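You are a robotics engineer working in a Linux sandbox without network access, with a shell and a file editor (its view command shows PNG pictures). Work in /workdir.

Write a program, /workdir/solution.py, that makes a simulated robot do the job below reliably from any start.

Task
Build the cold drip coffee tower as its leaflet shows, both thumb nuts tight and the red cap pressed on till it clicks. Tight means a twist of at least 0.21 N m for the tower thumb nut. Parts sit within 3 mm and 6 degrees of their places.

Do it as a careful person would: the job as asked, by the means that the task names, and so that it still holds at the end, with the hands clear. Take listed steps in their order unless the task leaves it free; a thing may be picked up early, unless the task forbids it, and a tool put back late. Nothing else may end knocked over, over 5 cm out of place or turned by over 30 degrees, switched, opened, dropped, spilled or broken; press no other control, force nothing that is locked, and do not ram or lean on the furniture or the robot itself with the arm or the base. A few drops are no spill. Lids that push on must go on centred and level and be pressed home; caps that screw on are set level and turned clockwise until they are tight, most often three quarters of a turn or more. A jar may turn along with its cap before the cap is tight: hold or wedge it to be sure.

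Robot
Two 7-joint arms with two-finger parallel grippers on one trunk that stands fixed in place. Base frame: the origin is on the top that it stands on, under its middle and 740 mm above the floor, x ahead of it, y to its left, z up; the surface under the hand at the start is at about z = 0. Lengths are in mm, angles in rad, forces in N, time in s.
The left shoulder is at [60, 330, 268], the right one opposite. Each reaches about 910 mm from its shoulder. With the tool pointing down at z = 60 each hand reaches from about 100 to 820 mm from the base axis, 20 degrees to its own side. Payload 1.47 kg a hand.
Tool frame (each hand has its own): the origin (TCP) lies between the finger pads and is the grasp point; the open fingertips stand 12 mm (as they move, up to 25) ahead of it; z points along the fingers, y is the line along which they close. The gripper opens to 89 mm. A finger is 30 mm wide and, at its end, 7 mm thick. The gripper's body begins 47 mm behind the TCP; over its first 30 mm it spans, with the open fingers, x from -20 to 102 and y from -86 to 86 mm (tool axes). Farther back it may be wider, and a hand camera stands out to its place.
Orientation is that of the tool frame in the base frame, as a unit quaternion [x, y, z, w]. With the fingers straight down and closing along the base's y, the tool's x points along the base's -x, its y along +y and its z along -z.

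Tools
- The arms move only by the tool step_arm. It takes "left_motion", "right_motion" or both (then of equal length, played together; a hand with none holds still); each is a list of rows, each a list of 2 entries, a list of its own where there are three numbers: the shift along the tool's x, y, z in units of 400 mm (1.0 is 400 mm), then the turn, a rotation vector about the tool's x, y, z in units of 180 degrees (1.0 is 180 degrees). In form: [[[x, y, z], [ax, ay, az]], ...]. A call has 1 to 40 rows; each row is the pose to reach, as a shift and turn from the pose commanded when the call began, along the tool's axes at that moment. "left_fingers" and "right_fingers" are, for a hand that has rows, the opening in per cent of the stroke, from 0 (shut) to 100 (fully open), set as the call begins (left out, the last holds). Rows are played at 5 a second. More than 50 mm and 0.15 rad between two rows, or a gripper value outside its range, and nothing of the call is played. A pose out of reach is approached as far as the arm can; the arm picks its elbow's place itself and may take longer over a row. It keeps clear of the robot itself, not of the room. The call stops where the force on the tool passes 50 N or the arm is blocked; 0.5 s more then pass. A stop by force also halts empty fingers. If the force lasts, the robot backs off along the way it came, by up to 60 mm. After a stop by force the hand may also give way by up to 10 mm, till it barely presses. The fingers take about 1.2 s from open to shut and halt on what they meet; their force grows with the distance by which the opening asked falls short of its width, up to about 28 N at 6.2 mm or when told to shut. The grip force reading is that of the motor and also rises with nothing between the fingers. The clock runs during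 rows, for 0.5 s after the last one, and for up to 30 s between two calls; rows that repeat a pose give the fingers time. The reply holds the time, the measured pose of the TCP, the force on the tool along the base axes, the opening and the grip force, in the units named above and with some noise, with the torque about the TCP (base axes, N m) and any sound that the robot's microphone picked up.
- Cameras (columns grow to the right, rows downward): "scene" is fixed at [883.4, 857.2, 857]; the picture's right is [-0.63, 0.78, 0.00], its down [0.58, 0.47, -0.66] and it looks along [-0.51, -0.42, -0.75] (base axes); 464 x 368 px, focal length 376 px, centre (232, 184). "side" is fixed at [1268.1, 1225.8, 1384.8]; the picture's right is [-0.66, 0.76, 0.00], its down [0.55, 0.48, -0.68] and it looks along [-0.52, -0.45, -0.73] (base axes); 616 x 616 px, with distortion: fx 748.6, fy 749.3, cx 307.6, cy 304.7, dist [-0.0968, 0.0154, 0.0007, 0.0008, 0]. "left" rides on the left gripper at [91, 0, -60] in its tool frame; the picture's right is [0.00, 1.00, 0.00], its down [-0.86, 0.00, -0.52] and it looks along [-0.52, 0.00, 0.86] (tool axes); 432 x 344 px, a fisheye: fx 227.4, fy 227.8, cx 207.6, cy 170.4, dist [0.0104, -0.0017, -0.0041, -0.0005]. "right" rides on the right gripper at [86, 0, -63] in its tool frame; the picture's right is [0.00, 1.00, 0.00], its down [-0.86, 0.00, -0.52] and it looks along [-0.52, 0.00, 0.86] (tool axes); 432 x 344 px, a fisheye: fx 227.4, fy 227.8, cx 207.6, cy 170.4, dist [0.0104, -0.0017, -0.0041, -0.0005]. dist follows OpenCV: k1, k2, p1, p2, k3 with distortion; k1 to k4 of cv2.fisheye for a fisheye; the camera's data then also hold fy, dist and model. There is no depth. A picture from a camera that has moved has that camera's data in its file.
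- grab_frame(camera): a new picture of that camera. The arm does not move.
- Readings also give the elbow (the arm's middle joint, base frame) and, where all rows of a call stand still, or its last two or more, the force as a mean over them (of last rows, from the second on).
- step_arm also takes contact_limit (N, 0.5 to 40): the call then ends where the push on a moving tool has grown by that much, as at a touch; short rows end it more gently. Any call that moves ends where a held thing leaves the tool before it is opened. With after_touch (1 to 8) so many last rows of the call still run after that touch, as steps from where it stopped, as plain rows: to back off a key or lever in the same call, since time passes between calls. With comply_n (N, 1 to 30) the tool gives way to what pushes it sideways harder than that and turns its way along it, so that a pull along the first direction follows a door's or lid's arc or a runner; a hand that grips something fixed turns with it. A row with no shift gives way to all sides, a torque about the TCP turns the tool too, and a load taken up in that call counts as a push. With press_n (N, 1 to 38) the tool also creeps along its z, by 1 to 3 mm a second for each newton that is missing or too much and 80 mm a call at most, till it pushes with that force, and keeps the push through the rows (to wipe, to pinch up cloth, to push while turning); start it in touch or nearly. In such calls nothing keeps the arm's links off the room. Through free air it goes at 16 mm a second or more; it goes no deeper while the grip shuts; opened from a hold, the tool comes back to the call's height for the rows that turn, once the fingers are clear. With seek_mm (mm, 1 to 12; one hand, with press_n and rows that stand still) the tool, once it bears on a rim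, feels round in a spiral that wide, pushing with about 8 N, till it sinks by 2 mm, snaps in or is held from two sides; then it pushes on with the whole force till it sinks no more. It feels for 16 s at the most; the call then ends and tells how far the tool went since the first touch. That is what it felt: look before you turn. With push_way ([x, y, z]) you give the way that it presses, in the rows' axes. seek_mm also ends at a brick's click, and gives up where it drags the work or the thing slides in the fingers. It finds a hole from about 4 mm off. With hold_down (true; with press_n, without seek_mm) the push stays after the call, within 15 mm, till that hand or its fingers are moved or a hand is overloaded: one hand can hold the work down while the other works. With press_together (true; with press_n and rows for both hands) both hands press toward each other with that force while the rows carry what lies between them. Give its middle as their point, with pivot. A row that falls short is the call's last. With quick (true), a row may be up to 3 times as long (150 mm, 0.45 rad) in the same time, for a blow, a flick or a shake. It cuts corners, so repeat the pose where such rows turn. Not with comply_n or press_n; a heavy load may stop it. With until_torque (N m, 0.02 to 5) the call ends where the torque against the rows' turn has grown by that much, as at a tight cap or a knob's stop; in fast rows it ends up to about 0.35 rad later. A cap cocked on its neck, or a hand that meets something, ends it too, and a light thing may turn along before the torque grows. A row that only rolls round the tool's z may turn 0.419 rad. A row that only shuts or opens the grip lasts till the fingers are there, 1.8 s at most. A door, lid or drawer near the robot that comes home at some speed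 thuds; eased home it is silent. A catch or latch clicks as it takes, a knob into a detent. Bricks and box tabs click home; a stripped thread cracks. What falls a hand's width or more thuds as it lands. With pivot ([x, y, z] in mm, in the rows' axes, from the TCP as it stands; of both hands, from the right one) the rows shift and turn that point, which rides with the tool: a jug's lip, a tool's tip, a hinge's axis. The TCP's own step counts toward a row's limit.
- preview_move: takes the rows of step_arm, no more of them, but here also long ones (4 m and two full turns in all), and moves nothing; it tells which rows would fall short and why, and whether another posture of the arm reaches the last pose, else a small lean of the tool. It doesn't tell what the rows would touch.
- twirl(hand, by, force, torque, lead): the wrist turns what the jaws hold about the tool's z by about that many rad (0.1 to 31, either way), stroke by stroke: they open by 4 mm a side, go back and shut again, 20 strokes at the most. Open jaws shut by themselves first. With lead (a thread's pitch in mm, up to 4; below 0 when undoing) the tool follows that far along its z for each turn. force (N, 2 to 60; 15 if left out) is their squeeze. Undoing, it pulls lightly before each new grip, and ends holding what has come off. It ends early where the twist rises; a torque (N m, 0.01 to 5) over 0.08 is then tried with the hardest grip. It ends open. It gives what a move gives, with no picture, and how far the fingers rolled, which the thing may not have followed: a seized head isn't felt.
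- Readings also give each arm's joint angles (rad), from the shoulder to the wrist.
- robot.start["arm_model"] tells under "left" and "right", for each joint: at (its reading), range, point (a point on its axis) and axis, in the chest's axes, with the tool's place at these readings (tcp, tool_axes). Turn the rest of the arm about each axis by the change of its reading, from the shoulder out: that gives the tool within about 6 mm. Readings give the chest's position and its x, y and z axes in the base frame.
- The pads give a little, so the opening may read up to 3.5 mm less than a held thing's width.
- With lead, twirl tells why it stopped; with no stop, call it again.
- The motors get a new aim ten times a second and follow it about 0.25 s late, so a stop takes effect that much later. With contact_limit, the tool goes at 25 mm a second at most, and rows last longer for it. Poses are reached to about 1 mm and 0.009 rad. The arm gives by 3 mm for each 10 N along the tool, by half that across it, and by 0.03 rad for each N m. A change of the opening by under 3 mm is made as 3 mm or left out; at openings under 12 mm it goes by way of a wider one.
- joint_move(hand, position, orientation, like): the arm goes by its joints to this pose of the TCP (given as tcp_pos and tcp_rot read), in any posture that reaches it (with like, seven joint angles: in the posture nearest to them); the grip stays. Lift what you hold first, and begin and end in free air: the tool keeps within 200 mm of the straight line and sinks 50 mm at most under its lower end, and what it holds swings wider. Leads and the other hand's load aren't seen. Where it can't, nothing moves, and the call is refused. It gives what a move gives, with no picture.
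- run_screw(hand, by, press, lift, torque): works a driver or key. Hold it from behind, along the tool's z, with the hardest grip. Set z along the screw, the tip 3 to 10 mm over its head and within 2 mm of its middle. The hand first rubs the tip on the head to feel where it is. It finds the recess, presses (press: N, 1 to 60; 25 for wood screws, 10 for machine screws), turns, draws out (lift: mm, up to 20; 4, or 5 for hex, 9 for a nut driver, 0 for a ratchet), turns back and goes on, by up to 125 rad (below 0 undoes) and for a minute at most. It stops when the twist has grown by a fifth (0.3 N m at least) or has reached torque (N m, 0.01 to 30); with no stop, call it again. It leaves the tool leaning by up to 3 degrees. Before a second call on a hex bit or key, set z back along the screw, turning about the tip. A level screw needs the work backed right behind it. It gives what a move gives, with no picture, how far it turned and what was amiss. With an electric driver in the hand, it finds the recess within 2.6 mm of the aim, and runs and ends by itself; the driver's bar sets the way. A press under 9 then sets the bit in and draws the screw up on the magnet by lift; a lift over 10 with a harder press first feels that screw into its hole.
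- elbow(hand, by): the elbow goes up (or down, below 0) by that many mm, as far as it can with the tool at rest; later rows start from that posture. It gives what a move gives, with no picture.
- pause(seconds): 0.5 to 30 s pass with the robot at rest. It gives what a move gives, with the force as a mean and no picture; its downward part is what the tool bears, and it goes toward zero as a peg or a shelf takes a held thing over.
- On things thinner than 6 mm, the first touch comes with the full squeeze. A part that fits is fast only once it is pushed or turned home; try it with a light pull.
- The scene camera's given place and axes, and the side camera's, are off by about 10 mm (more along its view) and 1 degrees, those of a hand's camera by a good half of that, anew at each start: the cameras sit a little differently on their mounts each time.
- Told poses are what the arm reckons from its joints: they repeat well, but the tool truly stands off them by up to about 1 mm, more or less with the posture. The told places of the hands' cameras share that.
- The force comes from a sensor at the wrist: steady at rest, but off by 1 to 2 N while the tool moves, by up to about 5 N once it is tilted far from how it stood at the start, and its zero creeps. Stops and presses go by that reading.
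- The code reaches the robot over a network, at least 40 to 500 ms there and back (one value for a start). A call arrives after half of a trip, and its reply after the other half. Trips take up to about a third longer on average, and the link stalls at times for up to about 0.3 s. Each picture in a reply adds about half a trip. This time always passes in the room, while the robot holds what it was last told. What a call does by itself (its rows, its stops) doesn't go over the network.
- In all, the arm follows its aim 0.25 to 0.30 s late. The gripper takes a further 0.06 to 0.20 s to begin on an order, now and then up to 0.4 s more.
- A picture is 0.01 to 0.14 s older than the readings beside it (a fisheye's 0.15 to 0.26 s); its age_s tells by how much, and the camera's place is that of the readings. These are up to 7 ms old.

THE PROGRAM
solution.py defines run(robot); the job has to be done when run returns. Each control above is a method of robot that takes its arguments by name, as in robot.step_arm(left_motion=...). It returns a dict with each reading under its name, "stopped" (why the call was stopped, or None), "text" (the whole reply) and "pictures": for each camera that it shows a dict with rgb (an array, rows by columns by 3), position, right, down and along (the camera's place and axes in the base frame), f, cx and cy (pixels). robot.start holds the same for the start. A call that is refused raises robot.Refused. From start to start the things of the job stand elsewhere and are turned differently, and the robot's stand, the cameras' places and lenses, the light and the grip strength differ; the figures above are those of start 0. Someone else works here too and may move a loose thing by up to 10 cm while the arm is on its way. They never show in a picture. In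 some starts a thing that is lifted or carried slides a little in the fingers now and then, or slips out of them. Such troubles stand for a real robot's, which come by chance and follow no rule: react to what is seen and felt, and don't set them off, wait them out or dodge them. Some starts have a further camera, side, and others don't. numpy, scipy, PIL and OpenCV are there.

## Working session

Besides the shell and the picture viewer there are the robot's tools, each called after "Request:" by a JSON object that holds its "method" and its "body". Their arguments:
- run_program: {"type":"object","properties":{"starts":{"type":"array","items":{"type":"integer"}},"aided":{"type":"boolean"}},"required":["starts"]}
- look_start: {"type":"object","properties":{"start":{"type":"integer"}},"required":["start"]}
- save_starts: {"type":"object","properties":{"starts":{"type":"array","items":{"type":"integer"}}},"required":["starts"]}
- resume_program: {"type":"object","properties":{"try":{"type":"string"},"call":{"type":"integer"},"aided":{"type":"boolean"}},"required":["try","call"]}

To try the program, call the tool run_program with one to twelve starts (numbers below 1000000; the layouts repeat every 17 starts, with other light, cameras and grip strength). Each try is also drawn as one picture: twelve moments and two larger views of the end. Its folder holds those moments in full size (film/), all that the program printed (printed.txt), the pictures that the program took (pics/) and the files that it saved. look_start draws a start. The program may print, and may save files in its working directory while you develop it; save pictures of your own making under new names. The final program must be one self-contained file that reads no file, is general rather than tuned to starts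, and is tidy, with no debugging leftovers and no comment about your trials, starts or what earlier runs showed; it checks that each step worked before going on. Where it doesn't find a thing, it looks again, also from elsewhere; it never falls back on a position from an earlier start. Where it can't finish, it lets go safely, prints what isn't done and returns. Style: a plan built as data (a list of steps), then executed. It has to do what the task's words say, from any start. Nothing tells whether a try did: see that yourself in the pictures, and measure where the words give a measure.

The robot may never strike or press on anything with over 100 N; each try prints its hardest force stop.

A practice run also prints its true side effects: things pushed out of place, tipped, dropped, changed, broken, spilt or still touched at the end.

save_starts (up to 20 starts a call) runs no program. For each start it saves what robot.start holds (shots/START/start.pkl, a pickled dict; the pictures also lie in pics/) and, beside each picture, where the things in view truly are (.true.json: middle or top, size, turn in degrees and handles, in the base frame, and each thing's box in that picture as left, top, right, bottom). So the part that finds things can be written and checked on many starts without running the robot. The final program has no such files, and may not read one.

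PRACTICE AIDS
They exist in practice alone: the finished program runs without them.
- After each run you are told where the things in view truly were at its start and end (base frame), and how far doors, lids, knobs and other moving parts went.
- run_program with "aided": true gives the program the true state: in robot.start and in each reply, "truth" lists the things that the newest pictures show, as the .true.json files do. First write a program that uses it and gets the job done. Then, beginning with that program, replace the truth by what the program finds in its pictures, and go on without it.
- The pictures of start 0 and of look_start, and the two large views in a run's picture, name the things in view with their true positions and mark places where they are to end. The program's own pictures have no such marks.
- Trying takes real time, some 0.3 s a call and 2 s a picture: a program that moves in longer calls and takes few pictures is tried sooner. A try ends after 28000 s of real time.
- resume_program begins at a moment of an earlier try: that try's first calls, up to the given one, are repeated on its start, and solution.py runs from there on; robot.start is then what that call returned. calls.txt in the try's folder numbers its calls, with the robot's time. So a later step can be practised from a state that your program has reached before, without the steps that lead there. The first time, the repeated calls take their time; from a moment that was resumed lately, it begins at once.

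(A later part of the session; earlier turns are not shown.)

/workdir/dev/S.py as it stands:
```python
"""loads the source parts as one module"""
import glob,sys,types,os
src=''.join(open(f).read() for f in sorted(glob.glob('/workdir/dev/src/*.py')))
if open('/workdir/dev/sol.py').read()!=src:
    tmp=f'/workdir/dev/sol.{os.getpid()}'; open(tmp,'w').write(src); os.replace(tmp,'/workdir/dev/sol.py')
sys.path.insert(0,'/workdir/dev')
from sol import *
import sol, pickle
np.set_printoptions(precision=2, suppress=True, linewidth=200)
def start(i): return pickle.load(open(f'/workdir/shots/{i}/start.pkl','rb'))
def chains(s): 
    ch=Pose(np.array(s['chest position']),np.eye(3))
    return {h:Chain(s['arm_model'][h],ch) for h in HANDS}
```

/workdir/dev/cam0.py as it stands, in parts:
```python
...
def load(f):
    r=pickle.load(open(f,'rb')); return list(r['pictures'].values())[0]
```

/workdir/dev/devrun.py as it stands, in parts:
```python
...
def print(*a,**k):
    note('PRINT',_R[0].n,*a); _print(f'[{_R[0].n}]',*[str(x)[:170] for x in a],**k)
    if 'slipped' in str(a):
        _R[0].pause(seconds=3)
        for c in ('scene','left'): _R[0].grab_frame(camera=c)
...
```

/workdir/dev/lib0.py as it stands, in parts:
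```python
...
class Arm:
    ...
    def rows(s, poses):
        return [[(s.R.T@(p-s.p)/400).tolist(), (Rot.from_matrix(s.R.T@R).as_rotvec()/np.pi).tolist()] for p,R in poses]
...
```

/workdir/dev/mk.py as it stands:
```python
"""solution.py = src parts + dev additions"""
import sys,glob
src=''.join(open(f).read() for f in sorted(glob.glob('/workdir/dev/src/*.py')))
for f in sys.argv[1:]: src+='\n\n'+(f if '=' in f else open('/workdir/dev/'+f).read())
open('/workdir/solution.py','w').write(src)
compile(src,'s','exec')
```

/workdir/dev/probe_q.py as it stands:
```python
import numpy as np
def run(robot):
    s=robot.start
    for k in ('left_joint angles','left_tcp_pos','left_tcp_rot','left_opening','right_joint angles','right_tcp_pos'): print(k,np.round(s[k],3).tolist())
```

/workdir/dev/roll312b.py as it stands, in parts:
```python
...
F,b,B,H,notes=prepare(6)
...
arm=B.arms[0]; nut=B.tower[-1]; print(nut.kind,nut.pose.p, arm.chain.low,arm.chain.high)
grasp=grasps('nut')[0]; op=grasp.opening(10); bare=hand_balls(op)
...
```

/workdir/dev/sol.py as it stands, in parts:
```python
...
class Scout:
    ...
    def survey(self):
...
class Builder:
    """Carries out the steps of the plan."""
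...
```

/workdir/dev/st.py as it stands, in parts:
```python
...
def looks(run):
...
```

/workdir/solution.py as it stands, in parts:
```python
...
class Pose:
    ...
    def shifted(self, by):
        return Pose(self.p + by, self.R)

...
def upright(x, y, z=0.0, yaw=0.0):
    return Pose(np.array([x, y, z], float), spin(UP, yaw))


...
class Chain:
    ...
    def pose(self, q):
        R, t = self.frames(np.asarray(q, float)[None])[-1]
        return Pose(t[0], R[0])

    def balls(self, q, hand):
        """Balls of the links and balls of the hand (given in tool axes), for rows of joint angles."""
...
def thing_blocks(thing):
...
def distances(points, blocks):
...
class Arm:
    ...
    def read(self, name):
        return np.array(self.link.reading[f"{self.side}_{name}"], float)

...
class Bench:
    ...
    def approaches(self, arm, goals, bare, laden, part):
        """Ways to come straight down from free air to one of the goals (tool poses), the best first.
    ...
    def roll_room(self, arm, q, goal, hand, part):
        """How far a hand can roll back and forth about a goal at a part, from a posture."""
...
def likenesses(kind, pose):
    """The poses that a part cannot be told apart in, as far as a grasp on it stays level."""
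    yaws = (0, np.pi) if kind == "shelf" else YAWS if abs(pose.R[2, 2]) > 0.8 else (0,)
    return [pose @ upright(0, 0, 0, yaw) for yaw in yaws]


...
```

```bash
cd /workdir/dev; cat src/60_scout.py; cat > roll312c.py <<'EOF'
exec(open('roll312b.py').read().split("for q in (")[0])
print('top',np.round(B.top,2)); print('room',np.round(B.room,2)); print([(t.kind,t.pose.p,t.pose.yaw) for t in B.furniture])
q=np.array([1.48,0.83,-2.54,2.6,-2.69,-1.3,1.64]); links,hand=arm.chain.balls(q[None],bare)
print(np.c_[links[0],distances(links[0],np.array(B.room))-links[0,:,3:],(distances(links[0],np.array([x for t in B.furniture for x in thing_blocks(t)]))-links[0,:,3:]).min(1)])
EOF
python roll312c.py; cp probe_q.py ../solution.py
```

```text
# ---------------------------------------------------------------- looking for the parts

SURVEY_SPOTS = {"right": (400, -200), "left": (400, 380)}
SURVEY_HEIGHT = 420.0
FOUND, FAINT, GONE = 0.38, 0.22, -0.3    # scores of a thing's outline on a chart
BORNE_OUT, CONVINCING = 0.28, 0.42       # agreement of a thing's edges with a picture
FRAME = ("base", "shelf", "sleeve", "nut")


class Scout:
    """Finds the table, the leaflet and the parts, and keeps the bench's record of them true."""

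    def __init__(self, bench):
        self.bench, self.last_seen = bench, {}

    def look_round(self, arm, spot, height, count):
        """Pictures all round from over a spot."""
        bearing = arm.bearing(np.array([*spot, 0]))
        yaws = bearing - np.sign(arm.q[6] + 1e-9) * np.linspace(-np.pi, np.pi, 2 * count + 1)[1::2]
        views = []
        for yaw in yaws:
            q = self.bench.posture(arm, Pose(np.array([*spot, height]), fingers_down(yaw)))
            if q is not None:
                self.bench.travel(arm, q)
                if arm.opening < WIDEST - 1:
                    arm.fingers(WIDEST)
                views.append(arm.look())
        return views

    def survey(self):
        bench = self.bench
        for arm in bench.arms[::-1]:
            arm.views = self.look_round(arm, SURVEY_SPOTS[arm.side], SURVEY_HEIGHT, 4)
            arm.rest = arm.q
            if not arm.views:
                raise Trouble(f"the {arm.side} hand has no room to look round")
            arm.mount.paint = table_paint(arm.views)
            place_camera(arm.views)
        views = bench.arms[0].views + bench.arms[1].views
        self.find_room(Chart(views, (300, 300), 1000, 8))
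        for kinds, cell in ((BOLD_PARTS, 5), (BOLD_PARTS + FINE_PARTS, 3.5)):
            chart = Chart(views, bench.top[:2], 770, cell)
            for thing in bench.things:
                chart.explain(thing)
            self.identify(chart, kinds)
            for arm in bench.arms[::-1]:
                calibrate(arm.views, bench.tower + bench.loose, (5, 3, 2, 1.5))
        for arm in bench.arms[::-1]:
            bench.park(arm)

    def find_room(self, chart):
        """The table top, the wall along its back edge and the leaflet's easel."""
        bench = self.bench
        bare = cv2.morphologyEx(np.uint8(chart.bare), cv2.MORPH_OPEN, np.ones((4, 4)))
        count, labels, stats, _ = cv2.connectedComponentsWithStats(cv2.morphologyEx(bare, cv2.MORPH_CLOSE, np.ones((7, 7))))
        if count < 2:
            raise Trouble("the table top was not seen")
        cells = chart.ground[labels == 1 + stats[1:, cv2.CC_STAT_AREA].argmax()]
        centre, sides, degrees = cv2.minAreaRect(np.float32(cells[:, :2]))
        along = np.pi / 2 + wrap(np.radians(degrees) - np.pi / 2 * (sides[0] > sides[1]), np.pi)
        table = upright(*centre, 0, along)
        bench.top = block(*centre, 0, 0, half=(max(sides) / 2, min(sides) / 2), yaw=along)
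        bench.room = [block(*table([0, min(sides) / 2 + 1000 - WALL_TRIM, 0])[:2], 0, 2000, half=(3000, 1000), yaw=along)]
        easels = [upright(0, 0, 0, along + skew) for skew in np.radians(np.arange(-21, 22, 3))]
        score, leaflet = max(chart.search("leaflet", easels, bench.floor_space(chart.ground) > 0, 3),
                             key=lambda trial: trial[0], default=(0, None))
        if score > 0.25:
            bench.furniture.append(leaflet)

    def identify(self, chart, kinds, fallen=False, least=FOUND):
        """Searches a chart for those of these kinds that are missing."""
        bench = self.bench
        allowed = bench.floor_space(chart.ground) > 0
        for kind in kinds:
            if kind not in bench.missing:
                continue
            trials = [trial for poses in stances(kind, fallen)
                      for trial in chart.search(kind, poses, allowed, 5 if COLOURS[kind] is BRASS else 2)]
            for score, thing in sorted(trials, key=lambda trial: -trial[0]):
                if score > least and bench.bears(thing) and score + 0.05 > self.rival_score(chart, thing):
                    chart.explain(thing)
                    bench.missing.remove(kind)
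                    (bench.tower if kind == "base" else bench.loose).append(thing)
                    break

    def rival_score(self, chart, thing):
        """How well another missing part of the same colour fits at a thing's place."""
        rivals = {kind for kind in self.bench.missing if kind != thing.kind and COLOURS[kind] is COLOURS[thing.kind] is BRASS}
        place = upright(*thing.pose.p[:2])
        return max((chart.match(Thing(kind, place), chart.layers(kind), 10)[0] for kind in rivals), default=0)

    def forget(self, part):
        if part in self.bench.loose:
            self.bench.loose.remove(part)
            self.bench.missing.append(part.kind)
            self.last_seen[part.kind] = part.pose.p * FLAT

    def take_stock(self, views, centre, reach, wanted=None):
        """Drops the loose parts that the pictures show to be gone (or the wanted one, unless it shows); gives their chart."""
        bench = self.bench
        chart = Chart(views, centre, reach, reach / 100)
        for thing in bench.tower + bench.furniture:
            chart.explain(thing)
        for part in [part for part in bench.loose if np.abs(part.pose.p[:2] - centre[:2]).max() < reach]:
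            score, pose = chart.match(part, chart.layers(part.kind), 8)
            if part is wanted and score > (FOUND if part.pose.tilt < 0.5 else FAINT):
                part.pose = pose
            elif (part is wanted or score < GONE) and self.refit(views, part, 10)[0] < BORNE_OUT:
                self.forget(part)
        for part in bench.loose:
            chart.explain(part)
        return chart

    def look_over(self, spot, height):
        """Pictures all round from as nearly over a spot as an arm gets."""
        for arm in self.bench.handiest(spot):
            away = (spot - arm.chain.shoulder) * FLAT
            post = arm.chain.shoulder + unit(away) * np.clip(np.linalg.norm(away), 280, 600)
            views = self.look_round(arm, post[:2], height, 3)
            if len(views) > 1:
                return views
        return []

    def hunt(self, kind):
        """Looks for a missing part where it was last seen and all over the table, and then again for faint signs of it."""
        bench, wanted = self.bench, self.bench.missing.count(kind)
        x, y, cos, sin, length, depth = bench.top[:6]
        spots = [upright(x, y, 0, np.arctan2(sin, cos))([u * length, v * depth, 0])
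                 for v in (-0.45, 0.3) for u in (-0.15, 0.25, -0.6, 0.6)]
        if kind in self.last_seen:
            near = self.last_seen[kind]
            spots = [near] + sorted(spots, key=lambda spot: np.linalg.norm(spot - near))
        for least, spot in itertools.product((FOUND, FAINT), spots):
            views = self.look_over(spot, 300) or self.look_over(spot, SURVEY_HEIGHT)
            if views:
                chart, known = self.take_stock(views, spot, 330), list(bench.loose)
                self.identify(chart, BOLD_PARTS + FINE_PARTS, True, least)
                for part in bench.loose[len(known):]:
                    self.examine(part, views)
            if bench.missing.count(kind) < wanted:
                return

    def examine(self, part, far_views):
        """Finds out from close by which way up a part rests."""
        middle, others = spot_under(part), self.bench.besides(part)
        views = self.look_over(middle, 140) or self.look_over(middle, 200) or far_views
        chart = Chart(views, middle, 150, 2)
        for thing in others:
            chart.explain(thing)
        layers, verdicts = chart.layers(part.kind), []
        for poses in stances(part.kind, fallen=True):
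            matches = sorted((chart.match(Thing(part.kind, pose.shifted(middle)), layers, 30) for pose in poses),
                             key=lambda match: -match[0])
            for score, pose in matches[:4]:
                borne, pose = best_fit(views, part.kind, [pose], standing(Thing(part.kind, pose), 10), others, (6, 4, 2.5, 1.5))
                verdicts.append((borne + 0.5 * score + 0.02 * (pose.tilt < 0.1), score > FOUND or borne > BORNE_OUT, pose))
        _, real, part.pose = max(verdicts, key=lambda verdict: verdict[0])
        if not real or not self.bench.bears(part):
            self.forget(part)

    def refit(self, views, part, stray):
        """Fits a part on the table to pictures, from several places along the line of sight; gives agreement and pose."""
        toward = unit((views[0].camera.p - part.pose.p) * FLAT)
        poses = [part.pose.shifted(by * toward) for by in (0, -4, 4)]
        return best_fit(views, part.kind, poses, standing(part, stray), self.bench.besides(part))

    def measure(self, view, part, stray):
        _, part.pose = self.refit([view], part, stray)

    def follow_tower(self, view):
        """Measures the base anew, together with the frame that is built on it; all the tower's parts move along."""
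        bench = self.bench
        seats = [bench.base.pose.inv() @ part.pose for part in bench.tower]
        shapes = [(part.shape if part.kind in FRAME else Shape(part.shape.tubes)).moved(*seat.p[::2])
                  for part, seat in zip(bench.tower, seats)]
        before, others = bench.base.pose, bench.besides(*bench.tower)

        def fitted(pose):
            whole = Thing("base", upright(*pose.p[:2], 0, pose.yaw), sum(shapes, Shape()))
            edges = fit([(view, whole)], {whole: np.array([3, 3, 0.5, 0, 0, 0.03])}, others, (6, 4, 2.5, 1.5, 1.5))
            return agreement(edges), whole.pose

        score, pose = fitted(before)
        if score < BORNE_OUT:
            chart = Chart([view], before.p, 280, 3)
            layers = chart.layers("base")
            matches = [chart.match(Thing("base", before @ upright(0, 0, 0, yaw)), layers, 120) for yaw in np.arange(-5, 6) / 10]
            score, pose = fitted(max(matches, key=lambda match: match[0])[1])
        if score >= BORNE_OUT:
            for part, seat in zip(bench.tower, seats):
                part.pose = upright(*pose(seat.p), pose.yaw + seat.yaw)
        if np.linalg.norm(bench.base.pose.p - before.p) > 15:
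            raise Trouble("the tower has moved")


nut [199.   405.21 203.5 ] [-2.97 -1.94 -2.97  0.05 -2.97 -1.58 -2.65] [2.97 1.98 2.97 3.06 2.97 3.03 2.65]
top [  191.3    360.01     0.01     1.     729.61   398.56     0.       0.       0.       0.   10000.  ]
room [[-1172.14   378.43     0.01     1.    3000.    1000.       0.       0.    2000.       0.   10000.  ]]
[('leaflet', array([-44., 628.,   0.]), np.float64(1.7667232239792632))]
[[ 60.1  329.9  213.    50.   182.78  59.05]
 [ 68.07 330.63 268.    54.   186.74  68.16]
 [-11.6  323.37 268.    54.   107.17  41.15]
 [-17.88 282.05 305.12  48.   107.45  92.28]
 [ -4.11 241.06 343.59  52.   117.78 141.94]
 [ 56.51 236.95 352.36  56.   174.45 159.89]
 [ 72.81 190.27 396.23  48.   199.38 231.5 ]
 [ 84.26 160.55 429.4   50.   209.23 273.51]
 [106.46 145.09 462.23  52.   229.63 308.44]
 [125.28 139.38 488.21  52.   248.52 334.21]
 [ 59.86 163.12 521.18  50.   184.79 320.65]
 [ 79.85 204.4  543.88  48.   206.22 317.79]
 [117.18 246.67 553.51  50.   240.98 313.18]
 [163.61 269.75 535.96  48.   289.09 312.13]
 [177.21 310.6  521.96  42.   308.14 300.11]
 [191.41 351.95 510.17  44.   319.78 287.29]
 [231.93 382.56 499.7   44.   359.88 303.09]
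 [262.74 420.24 487.87  38.   396.18 323.  ]
 [268.01 467.47 474.89  42.   396.81 318.73]
 [209.54 480.97 475.1   46.   334.16 271.88]
 [206.53 443.77 470.    46.   331.66 261.49]
 [198.23 405.69 459.89  48.   321.88 245.79]
 [198.44 405.81 408.89  42.   328.08 220.91]]
```

Request:
{"method": "resume_program", "body": {"try": "035_start312", "call": 388}}

```text
start 312: the program ran to its end; ended at 675 s after 0 calls; force stops 0; side effects: none; picture: runs/040_start312/film.png
truly, at the start (base frame, mm): drip tower base middle [267.0, 394.0, 106.0], turned -9.0 degrees; amber carafe middle [379.0, 143.0, 33.0], turned 176.0 degrees; tower shelf middle [88.0, 187.0, 6.0], turned 147.0 degrees; white filter cup middle [521.0, 60.0, 27.0], turned 17.0 degrees; stemmed sieve middle [417.0, 272.0, 32.0], turned 159.0 degrees; black drip spreader middle [279.0, 180.0, 8.0], turned -4.0 degrees; brass post sleeve middle [341.0, 258.0, 33.0], turned 20.0 degrees; brass post sleeve middle [454.0, 568.0, 33.0], turned -66.0 degrees; tower shelf middle [311.0, 564.0, 6.0], turned -154.0 degrees; clear water jar middle [287.0, 707.0, 34.0], turned -104.0 degrees; drip valve middle [396.0, 752.0, 44.0], turned -170.0 degrees; wooden jar lid middle [473.0, 698.0, 8.0], turned -81.0 degrees; tower thumb nut middle [387.0, 69.0, 8.0], turned 102.0 degrees; tower thumb nut middle [439.0, 393.0, 8.0], turned -140.0 degrees; red valve cap middle [522.0, 420.0, 8.0], turned -32.0 degrees
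truly, at the end (base frame, mm): drip tower base middle [267.0, 394.0, 106.0], turned -9.0 degrees; amber carafe middle [267.0, 395.0, 53.0], turned -133.0 degrees; tower shelf middle [267.0, 395.0, 190.0], turned -9.0 degrees; white filter cup middle [267.0, 395.0, 119.0], turned 157.0 degrees; stemmed sieve middle [268.0, 395.0, 128.0], turned -165.0 degrees; black drip spreader middle [267.0, 395.0, 148.0], turned 62.0 degrees; brass post sleeve middle [336.0, 383.0, 151.0], turned 40.0 degrees; brass post sleeve middle [198.0, 405.0, 151.0], turned -89.0 degrees; tower shelf middle [267.0, 395.0, 112.0], turned -9.0 degrees; clear water jar middle [287.0, 707.0, 34.0], turned -104.0 degrees; drip valve middle [396.0, 752.0, 44.0], turned -170.0 degrees; wooden jar lid middle [473.0, 698.0, 8.0], turned -81.0 degrees; tower thumb nut middle [198.0, 405.0, 211.0], turned -147.0 degrees; tower thumb nut middle [336.0, 384.0, 203.0], turned -111.0 degrees; red valve cap middle [522.0, 420.0, 8.0], turned -32.0 degrees; cold drip tower leaflet middle [-43.0, 617.0, 133.0], turned 102.0 degrees
left_joint angles [-1.063, -1.061, 0.461, 2.625, 0.213, 1.719, 2.395]
left_tcp_pos [203.4, 405.6, 257.9]
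left_tcp_rot [-0.052, 0.99, -0.001, -0.132]
left_opening 39.2
right_joint angles [-1.023, -0.222, 0.016, 1.576, 0.007, 1.789, -0.003]
right_tcp_pos [265.5, -650.0, 468.1]
```

```bash
cd /workdir; cp dev/old/final_035.py solution.py; paste <(head -130 runs/035_start312/calls.txt) <(head -130 runs/037_start312/calls.txt) | awk '{printf "%s %s %s | %s %s;  ", $1,$2,substr($4,1,4),$6,substr($8,1,4); if(NR%4==0) print ""}'; cat > dev/rooms.py <<'EOF'
from S import *
import glob
for p in sorted(glob.glob('/workdir/runs/*/looks.pkl')):
    try: d=pickle.load(open(p,'rb'))
    except Exception as e: continue
    n=int(p.split('start')[1].split('/')[0]); 
    lay=pickle.load(open(f'/workdir/dev/lay/{n%17}.pkl','rb'))
    top=np.array(d['top'][:6]); print(n%17,p.split('/')[3],top[[0,1,4,5]].round(),np.degrees(np.arctan2(top[3],top[2])).round(1),'| lay',np.round(lay['table'][:4]),'| leaf',[(t[1][0][:2].round(),np.degrees(Pose(*t[1]).yaw).round()) for t in d['furniture']],np.round(lay['leaflet'][0][:2]))
EOF
cd dev; python rooms.py | sort -n | sed 's/array//g;s/np.float64//g' | cut -c1-170
```

```text
1 2.6 join | 2.6 join;  2 5.2 join | 5.1 join;  3 7.7 join | 7.7 join;  4 8.8 paus | 8.7 paus;  
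5 8.8 grab | 8.8 grab;  6 11.4 join | 11.3 join;  7 12.4 paus | 12.4 paus;  8 12.5 grab | 12.4 grab;  
9 15.1 join | 15.0 join;  10 16.1 paus | 16.1 paus;  11 16.2 grab | 16.1 grab;  12 18.8 join | 18.7 join;  
13 19.8 paus | 19.8 paus;  14 19.9 grab | 19.8 grab;  15 21.8 join | 21.3 join;  16 22.9 paus | 22.4 paus;  
17 22.9 grab | 22.4 grab;  18 25.5 join | 25.0 join;  19 26.6 paus | 26.0 paus;  20 26.6 grab | 26.1 grab;  
21 29.2 join | 28.7 join;  22 30.2 paus | 29.7 paus;  23 30.3 grab | 29.8 grab;  24 32.7 join | 32.2 join;  
25 33.8 paus | 33.2 paus;  26 33.8 grab | 33.3 grab;  27 62.4 join | 42.6 join;  28 64.5 join | 44.7 join;  
29 66.7 join | 46.8 join;  30 68.8 join | 48.9 join;  31 71.4 join | 50.9 join;  32 72.7 join | 52.3 join;  
33 74.0 join | 54.5 join;  34 75.5 join | 55.8 join;  35 76.9 join | 57.1 join;  36 78.3 join | 59.1 join;  
37 79.7 step | 60.4 join;  38 79.7 grab | 62.0 step;  39 82.1 step | 62.0 grab;  40 82.1 grab | 64.0 step;  
41 85.6 step | 64.0 grab;  42 88.5 step | 67.3 step;  43 88.6 grab | 70.4 step;  44 90.1 step | 70.5 grab;  
45 95.5 step | 71.8 step;  46 99.5 step | 72.8 step;  47 100.5 paus | 73.6 join;  48 100.6 grab | 74.5 join;  
49 103.4 step | 75.4 join;  50 103.5 grab | 80.4 step;  51 105.1 step | 82.4 step;  52 106.9 step | 83.4 paus;  
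53 108.5 step | 83.5 grab;  54 110.1 step | 85.8 step;  55 110.2 grab | 85.8 grab;  56 112.2 step | 86.9 step;  
57 113.3 join | 88.7 step;  58 114.2 join | 90.3 step;  59 115.7 join | 91.9 step;  60 117.3 join | 91.9 grab;  
61 118.8 join | 93.5 step;  62 120.3 join | 94.6 join;  63 122.5 step | 95.6 join;  64 122.5 grab | 96.8 join;  
65 125.0 step | 98.0 join;  66 125.1 grab | 99.2 join;  67 127.5 step | 100.4 join;  68 129.7 step | 101.5 join;  
69 129.7 grab | 102.9 join;  70 131.3 step | 104.1 join;  71 136.6 step | 105.2 join;  72 138.8 step | 107.4 step;  
73 139.8 paus | 107.5 grab;  74 139.9 grab | 109.7 step;  75 142.5 step | 109.7 grab;  76 142.5 grab | 111.7 step;  
77 143.9 step | 113.9 step;  78 151.9 step | 114.0 grab;  79 153.3 step | 115.3 step;  80 154.9 step | 120.5 step;  
81 155.0 grab | 122.7 step;  82 159.6 step | 123.8 paus;  83 160.8 join | 123.8 grab;  84 162.8 join | 126.1 step;  
85 164.8 join | 126.2 grab;  86 166.8 join | 127.3 step;  87 169.0 step | 135.2 step;  88 169.0 grab | 136.8 step;  
89 171.5 step | 138.3 step;  90 171.6 grab | 138.4 grab;  91 174.3 step | 142.5 step;  92 176.9 step | 143.7 join;  
93 176.9 grab | 145.7 join;  94 178.4 step | 147.6 join;  95 188.9 step | 149.6 join;  96 193.3 step | 151.8 step;  
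97 194.3 paus | 151.9 grab;  98 194.4 grab | 154.1 step;  99 197.3 step | 154.1 grab;  100 197.4 grab | 156.5 step;  
101 199.1 step | 159.1 step;  102 203.1 step | 159.2 grab;  103 204.7 step | 160.5 step;  104 206.3 step | 167.4 step;  
105 206.3 grab | 171.6 step;  106 209.6 step | 172.7 paus;  107 211.0 join | 172.7 grab;  108 212.1 join | 175.0 step;  
109 213.2 join | 175.0 grab;  110 215.2 step | 176.3 step;  111 215.3 grab | 180.1 step;  112 217.6 step | 181.7 step;  
113 217.6 grab | 183.3 step;  114 219.9 step | 183.4 grab;  115 222.1 step | 185.3 step;  116 222.2 grab | 186.5 join;  
117 223.5 step | 187.5 join;  118 228.9 step | 188.6 join;  119 230.5 step | 190.6 step;  120 231.3 join | 190.6 grab;  
121 232.4 join | 192.8 step;  122 233.2 join | 192.9 grab;  123 234.8 step | 194.9 step;  124 235.9 paus | 197.1 step;  
125 235.9 grab | 197.2 grab;  126 238.6 step | 198.5 step;  127 238.6 grab | 203.6 step;  128 240.1 step | 205.2 step;  
129 245.3 step | 206.0 join;  130 246.9 step | 207.0 join;  0 023_start136 [184. 376. 748. 404.] 90.0 | lay [188. 360. 724. 392.] | leaf [(([ 12., 668.]), (81.0))] [ 20. 690.]
0 025_start153 [192. 352. 724. 396.] 90.0 | lay [188. 360. 724. 392.] | leaf [(([ 12., 668.]), (81.0))] [ 20. 690.]
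0 029_start187 [195. 357. 733. 402.] 89.2 | lay [188. 360. 724. 392.] | leaf [(([ 12., 676.]), (80.0))] [ 20. 690.]
0 031_start238 [198. 366. 734. 397.] 89.2 | lay [188. 360. 724. 392.] | leaf [(([ 20., 668.]), (80.0))] [ 20. 690.]
1 028_start171 [191. 360. 733. 401.] 89.7 | lay [188. 360. 724. 392.] | leaf [(([-52., 620.]), (81.0))] [-50. 630.]
1 029_start188 [192. 352. 724. 396.] 90.0 | lay [188. 360. 724. 392.] | leaf [(([-52., 628.]), (84.0))] [-50. 630.]
2 023_start138 [188. 368. 740. 400.] 90.0 | lay [188. 360. 724. 392.] | leaf [(([ 36., 644.]), (99.0))] [ 30. 660.]
2 029_start189 [195. 357. 727. 397.] 89.6 | lay [188. 360. 724. 392.] | leaf [(([ 44., 652.]), (102.0))] [ 30. 660.]
2 030_start206 [192. 356. 728. 396.] 90.0 | lay [188. 360. 724. 392.] | leaf [(([ 44., 652.]), (99.0))] [ 30. 660.]
2 031_start206 [192. 356. 728. 396.] 90.0 | lay [188. 360. 724. 392.] | leaf [(([ 44., 652.]), (99.0))] [ 30. 660.]
2 031_start240 [192. 360. 732. 396.] 90.0 | lay [188. 360. 724. 392.] | leaf [(([ 36., 644.]), (99.0))] [ 30. 660.]
2 032_start206 [192. 360. 724. 396.] 90.0 | lay [188. 360. 724. 392.] | leaf [(([ 44., 652.]), (99.0))] [ 30. 660.]
3 026_start105 [316. 336. 727. 399.] 45.0 | lay [315. 340. 731. 400.] | leaf [(([412., 652.]), (45.0))] [430. 660.]
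3 028_start173 [316. 337. 731. 404.] 44.7 | lay [315. 340. 731. 400.] | leaf [(([420., 660.]), (45.0))] [430. 660.]
3 030_start207 [316. 336. 727. 404.] 45.0 | lay [315. 340. 731. 400.] | leaf [(([412., 652.]), (45.0))] [430. 660.]
3 031_start207 [314. 338. 727. 407.] 45.0 | lay [315. 340. 731. 400.] | leaf [(([412., 652.]), (45.0))] [430. 660.]
3 032_start207 [314. 338. 727. 407.] 45.0 | lay [315. 340. 731. 400.] | leaf [(([412., 652.]), (45.0))] [430. 660.]
3 033_start207 [316. 336. 727. 404.] 45.0 | lay [315. 340. 731. 400.] | leaf [(([412., 652.]), (45.0))] [430. 660.]
4 028_start174 [192. 360. 732. 396.] 90.0 | lay [192. 364. 728. 396.] | leaf [(([ 60., 732.]), (96.0))] [ 50. 770.]
4 029_start191 [192. 356. 720. 396.] 90.0 | lay [192. 364. 728. 396.] | leaf [(([ 52., 724.]), (96.0))] [ 50. 770.]
4 031_start242 [192. 356. 728. 396.] 90.0 | lay [192. 364. 728. 396.] | leaf [(([ 52., 732.]), (96.0))] [ 50. 770.]
5 028_start175 [ 92. 156. 728. 400.] 90.0 | lay [ 92. 156. 728. 392.] | leaf [(([-148.,  340.]), (102.0))] [-150.  350.]
5 029_start192 [ 92. 160. 732. 400.] 90.0 | lay [ 92. 156. 728. 392.] | leaf [(([-148.,  340.]), (102.0))] [-150.  350.]
6 023_start142 [192. 364. 736. 396.] 90.0 | lay [188. 360. 724. 392.] | leaf [(([-44., 628.]), (102.0))] [-40. 630.]
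6 028_start176 [195. 357. 729. 397.] 89.6 | lay [188. 360. 724. 392.] | leaf [(([-36., 620.]), (102.0))] [-40. 630.]
6 029_start193 [192. 352. 724. 396.] 90.0 | lay [188. 360. 724. 392.] | leaf [(([-44., 620.]), (102.0))] [-40. 630.]
6 037_start312 [191. 360. 730. 399.] 89.2 | lay [188. 360. 724. 392.] | leaf [(([-44., 628.]), (101.0))] [-40. 630.]
7 023_start143 [238. 266. 735. 399.] 45.0 | lay [246. 270. 733. 396.] | leaf [(([316., 588.]), (51.0))] [330. 610.]
7 027_start109 [246. 266. 730. 399.] 45.0 | lay [246. 270. 733. 396.] | leaf [(([324., 596.]), (54.0))] [330. 610.]
7 029_start194 [242. 266. 727. 402.] 45.0 | lay [246. 270. 733. 396.] | leaf [(([324., 596.]), (54.0))] [330. 610.]
7 030_start211 [248. 264. 724. 402.] 45.0 | lay [246. 270. 733. 396.] | leaf [(([316., 588.]), (54.0))] [330. 610.]
7 030_start228 [244. 268. 730. 402.] 45.0 | lay [246. 270. 733. 396.] | leaf [(([316., 596.]), (54.0))] [330. 610.]
7 031_start245 [244. 269. 735. 401.] 45.3 | lay [246. 270. 733. 396.] | leaf [(([324., 596.]), (54.0))] [330. 610.]
7 032_start245 [246. 270. 733. 402.] 45.0 | lay [246. 270. 733. 396.] | leaf [(([324., 596.]), (54.0))] [330. 610.]
8 023_start144 [188. 360. 732. 400.] 90.0 | lay [188. 356. 728. 392.] | leaf [(([ 44., 668.]), (96.0))] [ 40. 670.]
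8 029_start195 [192. 356. 728. 396.] 90.0 | lay [188. 356. 728. 392.] | leaf [(([ 44., 668.]), (96.0))] [ 40. 670.]
9 028_start179 [188. 360. 732. 400.] 90.0 | lay [188. 360. 724. 392.] | leaf [(([ 12., 628.]), (84.0))] [ 10. 640.]
9 030_start213 [192. 352. 724. 396.] 90.0 | lay [188. 360. 724. 392.] | leaf [(([ 20., 636.]), (81.0))] [ 10. 640.]
9 031_start247 [186. 388. 762. 407.] 89.6 | lay [188. 360. 724. 392.] | leaf [(([ 12., 636.]), (84.0))] [ 10. 640.]
9 032_start247 [186. 380. 762. 406.] 89.7 | lay [188. 360. 724. 392.] | leaf [(([ 12., 636.]), (84.0))] [ 10. 640.]
10 023_start146 [ 92.  46. 747. 399.] 89.5 | lay [ 92.  60. 728. 392.] | leaf [(([-156.,  308.]), (95.0))] [-160.  300.]
10 026_start112 [ 83.  48. 747. 406.] 89.6 | lay [ 92.  60. 728. 392.] | leaf [(([-164.,  308.]), (93.0))] [-160.  300.]
10 029_start197 [ 86.  52. 754. 402.] 89.7 | lay [ 92.  60. 728. 392.] | leaf [(([-164.,  300.]), (93.0))] [-160.  300.]
10 031_start231 [ 96.  56. 724. 396.] 90.0 | lay [ 92.  60. 728. 392.] | leaf [(([-164.,  300.]), (96.0))] [-160.  300.]
10 032_start231 [ 96.  40. 740. 396.] 90.0 | lay [ 92.  60. 728. 392.] | leaf [(([-164.,  300.]), (96.0))] [-160.  300.]
10 033_start231 [ 96.  40. 740. 396.] 90.0 | lay [ 92.  60. 728. 392.] | leaf [(([-164.,  300.]), (96.0))] [-160.  300.]
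11 028_start181 [316. 340. 730. 402.] 45.0 | lay [314. 338. 727. 396.] | leaf [(([444., 652.]), (42.0))] [450. 660.]
11 030_start215 [316. 336. 727. 399.] 45.0 | lay [314. 338. 727. 396.] | leaf [(([444., 652.]), (42.0))] [450. 660.]
12 028_start182 [ 91. 268. 738. 398.] 89.7 | lay [ 92. 260. 728. 392.] | leaf [(([-140.,  492.]), (78.0))] [-140.  500.]
12 030_start216 [ 96. 256. 724. 388.] 90.0 | lay [ 92. 260. 728. 392.] | leaf [(([-148.,  484.]), (78.0))] [-140.  500.]
12 031_start233 [ 92. 256. 724. 392.] 90.0 | lay [ 92. 260. 728. 392.] | leaf [(([-140.,  484.]), (81.0))] [-140.  500.]
12 032_start233 [ 92. 256. 724. 392.] 90.0 | lay [ 92. 260. 728. 392.] | leaf [(([-140.,  484.]), (81.0))] [-140.  500.]
12 033_start233 [ 92. 256. 724. 392.] 90.0 | lay [ 92. 260. 728. 392.] | leaf [(([-140.,  484.]), (81.0))] [-140.  500.]
13 023_start149 [192. 308. 728. 396.] 90.0 | lay [188. 308. 728. 392.] | leaf [(([ 44., 652.]), (90.0))] [ 50. 670.]
13 029_start200 [187. 308. 740. 403.] 89.2 | lay [188. 308. 728. 392.] | leaf [(([ 44., 660.]), (92.0))] [ 50. 670.]
13 030_start217 [188. 304. 724. 400.] 90.0 | lay [188. 308. 728. 392.] | leaf [(([ 44., 652.]), (93.0))] [ 50. 670.]
14 023_start150 [196. 365. 735. 397.] 89.6 | lay [188. 364. 728. 392.] | leaf [(([ 36., 668.]), (87.0))] [ 30. 680.]
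14 029_start201 [194. 368. 741. 398.] 89.7 | lay [188. 364. 728. 392.] | leaf [(([ 36., 676.]), (87.0))] [ 30. 680.]
14 031_start235 [192. 356. 728. 396.] 90.0 | lay [188. 364. 728. 392.] | leaf [(([ 28., 660.]), (87.0))] [ 30. 680.]
15 028_start185 [188. 372. 736. 400.] 90.0 | lay [188. 360. 724. 392.] | leaf [(([-20., 668.]), (99.0))] [-20. 660.]
15 030_start219 [188. 352. 724. 400.] 90.0 | lay [188. 360. 724. 392.] | leaf [(([-12., 660.]), (96.0))] [-20. 660.]
16 023_start152 [192. 356. 728. 396.] 90.0 | lay [192. 364. 728. 396.] | leaf [(([ 28., 628.]), (90.0))] [ 20. 640.]
16 028_start186 [188. 356. 736. 400.] 90.0 | lay [192. 364. 728. 396.] | leaf [(([ 28., 636.]), (90.0))] [ 20. 640.]
16 030_start220 [192. 352. 724. 396.] 90.0 | lay [192. 364. 728. 396.] | leaf [(([ 28., 636.]), (90.0))] [ 20. 640.]
```

```bash
cd /workdir; cat > dev/probe_room.py <<'EOF'
def run(robot):
    import pickle
    b=Builder(robot); B=b.bench
    b.scout.survey(); P=lambda p:(p.p,p.R)
    pickle.dump(dict(tower=[(t.kind,P(t.pose)) for t in B.tower],loose=[(t.kind,P(t.pose)) for t in B.loose],furniture=[(t.kind,P(t.pose)) for t in B.furniture],top=B.top,room=B.room,missing=list(B.missing),arms=[dict(rest=a.rest) for a in B.arms]),open('state.pkl','wb'))
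    print(np.round(B.top[:6],2).tolist(),[(t.pose.p.round().tolist(),round(float(np.degrees(t.pose.yaw)))) for t in B.furniture],B.missing,[a.rest.round(2).tolist() for a in B.arms])
EOF
python dev/mk.py probe_room.py
```

```text
(no output)
```

Request:
{"method": "run_program", "body": {"starts": [312], "aided": true}}

```text
start 312: the program ran to its end; ended at 48 s after 30 calls; force stops 0; side effects: none; picture: runs/041_start312/film.png
truly, at the start (base frame, mm): drip tower base middle [267.0, 394.0, 106.0], turned -9.0 degrees; amber carafe middle [379.0, 143.0, 33.0], turned 176.0 degrees; tower shelf middle [88.0, 187.0, 6.0], turned 147.0 degrees; white filter cup middle [521.0, 60.0, 27.0], turned 17.0 degrees; stemmed sieve middle [417.0, 272.0, 32.0], turned 159.0 degrees; black drip spreader middle [279.0, 180.0, 8.0], turned -4.0 degrees; brass post sleeve middle [341.0, 258.0, 33.0], turned 20.0 degrees; brass post sleeve middle [454.0, 568.0, 33.0], turned -66.0 degrees; tower shelf middle [311.0, 564.0, 6.0], turned -154.0 degrees; clear water jar middle [287.0, 707.0, 34.0], turned -104.0 degrees; drip valve middle [396.0, 752.0, 44.0], turned -170.0 degrees; wooden jar lid middle [473.0, 698.0, 8.0], turned -81.0 degrees; tower thumb nut middle [387.0, 69.0, 8.0], turned 102.0 degrees; tower thumb nut middle [439.0, 393.0, 8.0], turned -140.0 degrees; red valve cap middle [522.0, 420.0, 8.0], turned -32.0 degrees
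truly, at the end (base frame, mm): drip tower base middle [267.0, 394.0, 106.0], turned -9.0 degrees; amber carafe middle [379.0, 143.0, 33.0], turned 176.0 degrees; tower shelf middle [88.0, 187.0, 6.0], turned 147.0 degrees; white filter cup middle [521.0, 60.0, 27.0], turned 17.0 degrees; stemmed sieve middle [417.0, 272.0, 32.0], turned 159.0 degrees; black drip spreader middle [279.0, 180.0, 8.0], turned -4.0 degrees; brass post sleeve middle [341.0, 258.0, 33.0], turned 20.0 degrees; brass post sleeve middle [454.0, 568.0, 33.0], turned -66.0 degrees; tower shelf middle [311.0, 564.0, 6.0], turned -154.0 degrees; clear water jar middle [287.0, 707.0, 34.0], turned -104.0 degrees; drip valve middle [396.0, 752.0, 44.0], turned -170.0 degrees; wooden jar lid middle [473.0, 698.0, 8.0], turned -81.0 degrees; tower thumb nut middle [387.0, 69.0, 8.0], turned 102.0 degrees; tower thumb nut middle [439.0, 393.0, 8.0], turned -140.0 degrees; red valve cap middle [522.0, 420.0, 8.0], turned -32.0 degrees
[195.87, 360.84, 0.02, 1.0, 729.78, 397.76] [([-36.0, 628.0, 0.0], 101)] [] [[-1.04, -0.22, 0.03, 1.58, 0.0, 1.79, -0.01], [-1.03, -0.22, 0.02, 1.58, 0.01, 1.79, -0.01]]
```

```bash
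cd /workdir; cp dev/old/final_035.py solution.py; cd dev; cat > roll312d.py <<'EOF'
exec(open('roll312b.py').read().split("for q in (")[0])
leaf0=B.furniture[0].pose; room0=[list(B.room[0])]; tow0=[t.pose for t in B.tower]
def best(tag):
    goals=[pose@grasp.tool for pose in likenesses('nut',nut.pose)]
    ways=B.approaches(arm,goals,bare,bare,nut); rows=[]
    for w in ways:
        r=sum(B.roll_room(arm,w.bottom,w.goal,bare,nut)); rows.append((w.cost+4/(r+.05)-1.4,r,w.goal.yaw,*w.bottom))
    print(tag,len(ways),np.array(min(rows)) if rows else None)
for dx,dy,da in ((8,0,0),(16,-8,0),(16,-16,0),(24,-24,0),(0,-40,0),(8,-8,3),(8,-8,6),(8,-8,-6),(40,-40,0)):
    B.furniture[0].pose=upright(*(leaf0.p+[dx,dy,0]),leaf0.yaw+np.radians(da)); best(f'leaf {dx,dy,da}')
B.furniture[0].pose=leaf0
for dx in (10,20,40):
    B.room=[list(room0[0])]; B.room[0][0]+=dx; best(f'wall {dx}')
B.room=room0
for d in ((-2,0),(-1,-1),(0,-2),(0,2),(2,0),(-2,-2),(-4,0)):
    for t,p in zip(B.tower,tow0): t.pose=p.shifted(np.array([*d,0]))
    best(f'tower {d}')
EOF
python roll312d.py
```

```text
nut [199.   405.21 203.5 ] [-2.97 -1.94 -2.97  0.05 -2.97 -1.58 -2.65] [2.97 1.98 2.97 3.06 2.97 3.03 2.65]
leaf (8, 0, 0) 81 [ 2.71  2.   -0.16  1.48  0.83 -2.54  2.6  -2.69 -1.3   1.64]
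leaf (16, -8, 0) 71 [ 2.81  2.   -0.16  1.48  0.83 -2.54  2.6  -2.69 -1.3   1.64]
leaf (16, -16, 0) 71 [ 2.88  2.    1.15  0.37 -0.7  -0.49  2.58  2.82 -1.22 -1.89]
leaf (24, -24, 0) 49 [ 2.88  2.    1.15  0.37 -0.7  -0.49  2.58  2.82 -1.22 -1.89]
leaf (0, -40, 0) 49 [ 2.88  2.    1.15  0.37 -0.7  -0.49  2.58  2.82 -1.22 -1.89]
leaf (8, -8, 3) 71 [ 2.83  2.   -0.16  1.48  0.83 -2.54  2.6  -2.69 -1.3   1.64]
leaf (8, -8, 6) 71 [ 2.88  2.    1.15  0.37 -0.7  -0.49  2.58  2.82 -1.22 -1.89]
leaf (8, -8, -6) 92 [ 2.75  2.   -0.16  1.48  0.83 -2.54  2.6  -2.69 -1.3   1.64]
leaf (40, -40, 0) 49 [ 2.88  2.    1.15  0.37 -0.7  -0.49  2.58  2.82 -1.22 -1.89]
wall 10 81 [ 2.7   2.   -0.16  1.48  0.83 -2.54  2.6  -2.69 -1.3   1.64]
wall 20 81 [ 2.7   2.   -0.16  1.48  0.83 -2.54  2.6  -2.69 -1.3   1.64]
wall 40 47 [ 2.7   2.   -0.16  1.48  0.83 -2.54  2.6  -2.69 -1.3   1.64]
tower (-2, 0) 79 [ 2.71  2.   -0.16  1.48  0.83 -2.54  2.61 -2.7  -1.3   1.63]
tower (-1, -1) 79 [ 2.71  2.   -0.16  1.49  0.83 -2.54  2.61 -2.69 -1.3   1.64]
tower (0, -2) 80 [ 2.71  2.   -0.16  1.5   0.83 -2.54  2.6  -2.69 -1.3   1.65]
tower (0, 2) 85 [ 2.64  2.4   1.41  0.36 -0.69 -0.49  2.58  2.82 -1.22 -1.64]
tower (2, 0) 89 [ 2.38  2.4  -0.16  1.48  0.82 -2.53  2.6  -2.69 -1.3   1.64]
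tower (-2, -2) 79 [ 2.72  2.   -0.16  1.5   0.83 -2.55  2.61 -2.7  -1.3   1.64]
tower (-4, 0) 71 [ 2.93  1.8  -0.16  1.48  0.83 -2.55  2.61 -2.7  -1.3   1.62]
```

```bash
cd /workdir; cp dev/probe_q.py solution.py
```

```text
(no output)
```

Request:
{"method": "resume_program", "body": {"try": "035_start312", "call": 393}}

```text
start 312: the program ran to its end; ended at 683 s after 0 calls; force stops 0; side effects: none; picture: runs/042_start312/film.png
truly, at the start (base frame, mm): drip tower base middle [267.0, 394.0, 106.0], turned -9.0 degrees; amber carafe middle [379.0, 143.0, 33.0], turned 176.0 degrees; tower shelf middle [88.0, 187.0, 6.0], turned 147.0 degrees; white filter cup middle [521.0, 60.0, 27.0], turned 17.0 degrees; stemmed sieve middle [417.0, 272.0, 32.0], turned 159.0 degrees; black drip spreader middle [279.0, 180.0, 8.0], turned -4.0 degrees; brass post sleeve middle [341.0, 258.0, 33.0], turned 20.0 degrees; brass post sleeve middle [454.0, 568.0, 33.0], turned -66.0 degrees; tower shelf middle [311.0, 564.0, 6.0], turned -154.0 degrees; clear water jar middle [287.0, 707.0, 34.0], turned -104.0 degrees; drip valve middle [396.0, 752.0, 44.0], turned -170.0 degrees; wooden jar lid middle [473.0, 698.0, 8.0], turned -81.0 degrees; tower thumb nut middle [387.0, 69.0, 8.0], turned 102.0 degrees; tower thumb nut middle [439.0, 393.0, 8.0], turned -140.0 degrees; red valve cap middle [522.0, 420.0, 8.0], turned -32.0 degrees
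truly, at the end (base frame, mm): drip tower base middle [267.0, 394.0, 106.0], turned -9.0 degrees; amber carafe middle [267.0, 395.0, 53.0], turned -133.0 degrees; tower shelf middle [267.0, 395.0, 190.0], turned -9.0 degrees; white filter cup middle [267.0, 395.0, 119.0], turned 157.0 degrees; stemmed sieve middle [268.0, 395.0, 128.0], turned -165.0 degrees; black drip spreader middle [267.0, 395.0, 148.0], turned 62.0 degrees; brass post sleeve middle [336.0, 383.0, 151.0], turned 40.0 degrees; brass post sleeve middle [198.0, 405.0, 151.0], turned -89.0 degrees; tower shelf middle [267.0, 395.0, 112.0], turned -9.0 degrees; clear water jar middle [287.0, 707.0, 34.0], turned -104.0 degrees; drip valve middle [396.0, 752.0, 44.0], turned -170.0 degrees; wooden jar lid middle [473.0, 698.0, 8.0], turned -81.0 degrees; tower thumb nut middle [198.0, 405.0, 211.0], turned -147.0 degrees; tower thumb nut middle [336.0, 384.0, 203.0], turned -111.0 degrees; red valve cap middle [522.0, 420.0, 8.0], turned -32.0 degrees; cold drip tower leaflet middle [-43.0, 617.0, 133.0], turned 102.0 degrees
left_joint angles [-1.131, -0.651, 0.339, 2.471, -2.929, -1.297, 2.592]
left_tcp_pos [197.7, 404.7, 265.1]
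left_tcp_rot [0.983, 0.182, 0.001, 0.001]
left_opening 39.2
right_joint angles [-1.023, -0.223, 0.016, 1.576, 0.007, 1.789, -0.003]
right_tcp_pos [265.3, -650.0, 468.0]
```

Request:
{"method": "resume_program", "body": {"try": "035_start312", "call": 410}}

```text
start 312: the program ran to its end; ended at 712 s after 0 calls; force stops 0; side effects: none; picture: runs/043_start312/film.png
truly, at the start (base frame, mm): drip tower base middle [267.0, 394.0, 106.0], turned -9.0 degrees; amber carafe middle [379.0, 143.0, 33.0], turned 176.0 degrees; tower shelf middle [88.0, 187.0, 6.0], turned 147.0 degrees; white filter cup middle [521.0, 60.0, 27.0], turned 17.0 degrees; stemmed sieve middle [417.0, 272.0, 32.0], turned 159.0 degrees; black drip spreader middle [279.0, 180.0, 8.0], turned -4.0 degrees; brass post sleeve middle [341.0, 258.0, 33.0], turned 20.0 degrees; brass post sleeve middle [454.0, 568.0, 33.0], turned -66.0 degrees; tower shelf middle [311.0, 564.0, 6.0], turned -154.0 degrees; clear water jar middle [287.0, 707.0, 34.0], turned -104.0 degrees; drip valve middle [396.0, 752.0, 44.0], turned -170.0 degrees; wooden jar lid middle [473.0, 698.0, 8.0], turned -81.0 degrees; tower thumb nut middle [387.0, 69.0, 8.0], turned 102.0 degrees; tower thumb nut middle [439.0, 393.0, 8.0], turned -140.0 degrees; red valve cap middle [522.0, 420.0, 8.0], turned -32.0 degrees
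truly, at the end (base frame, mm): drip tower base middle [267.0, 394.0, 106.0], turned -9.0 degrees; amber carafe middle [267.0, 395.0, 53.0], turned -133.0 degrees; tower shelf middle [267.0, 395.0, 190.0], turned -9.0 degrees; white filter cup middle [267.0, 395.0, 119.0], turned 157.0 degrees; stemmed sieve middle [268.0, 395.0, 128.0], turned -165.0 degrees; black drip spreader middle [267.0, 395.0, 148.0], turned 62.0 degrees; brass post sleeve middle [336.0, 383.0, 151.0], turned 40.0 degrees; brass post sleeve middle [198.0, 405.0, 151.0], turned -89.0 degrees; tower shelf middle [267.0, 395.0, 112.0], turned -9.0 degrees; clear water jar middle [287.0, 707.0, 34.0], turned -104.0 degrees; drip valve middle [396.0, 752.0, 44.0], turned -170.0 degrees; wooden jar lid middle [473.0, 698.0, 8.0], turned -81.0 degrees; tower thumb nut middle [198.0, 405.0, 211.0], turned -147.0 degrees; tower thumb nut middle [336.0, 384.0, 203.0], turned -111.0 degrees; red valve cap middle [522.0, 420.0, 8.0], turned -32.0 degrees; cold drip tower leaflet middle [-43.0, 617.0, 133.0], turned 102.0 degrees
left_joint angles [-1.108, -0.639, 0.328, 2.468, -2.937, -1.295, 1.042]
left_tcp_pos [198.0, 405.5, 265.1]
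left_tcp_rot [0.825, -0.565, 0.001, 0.002]
left_opening 39.2
right_joint angles [-1.021, -0.222, 0.016, 1.576, 0.007, 1.789, -0.003]
right_tcp_pos [265.3, -650.1, 468.0]
```

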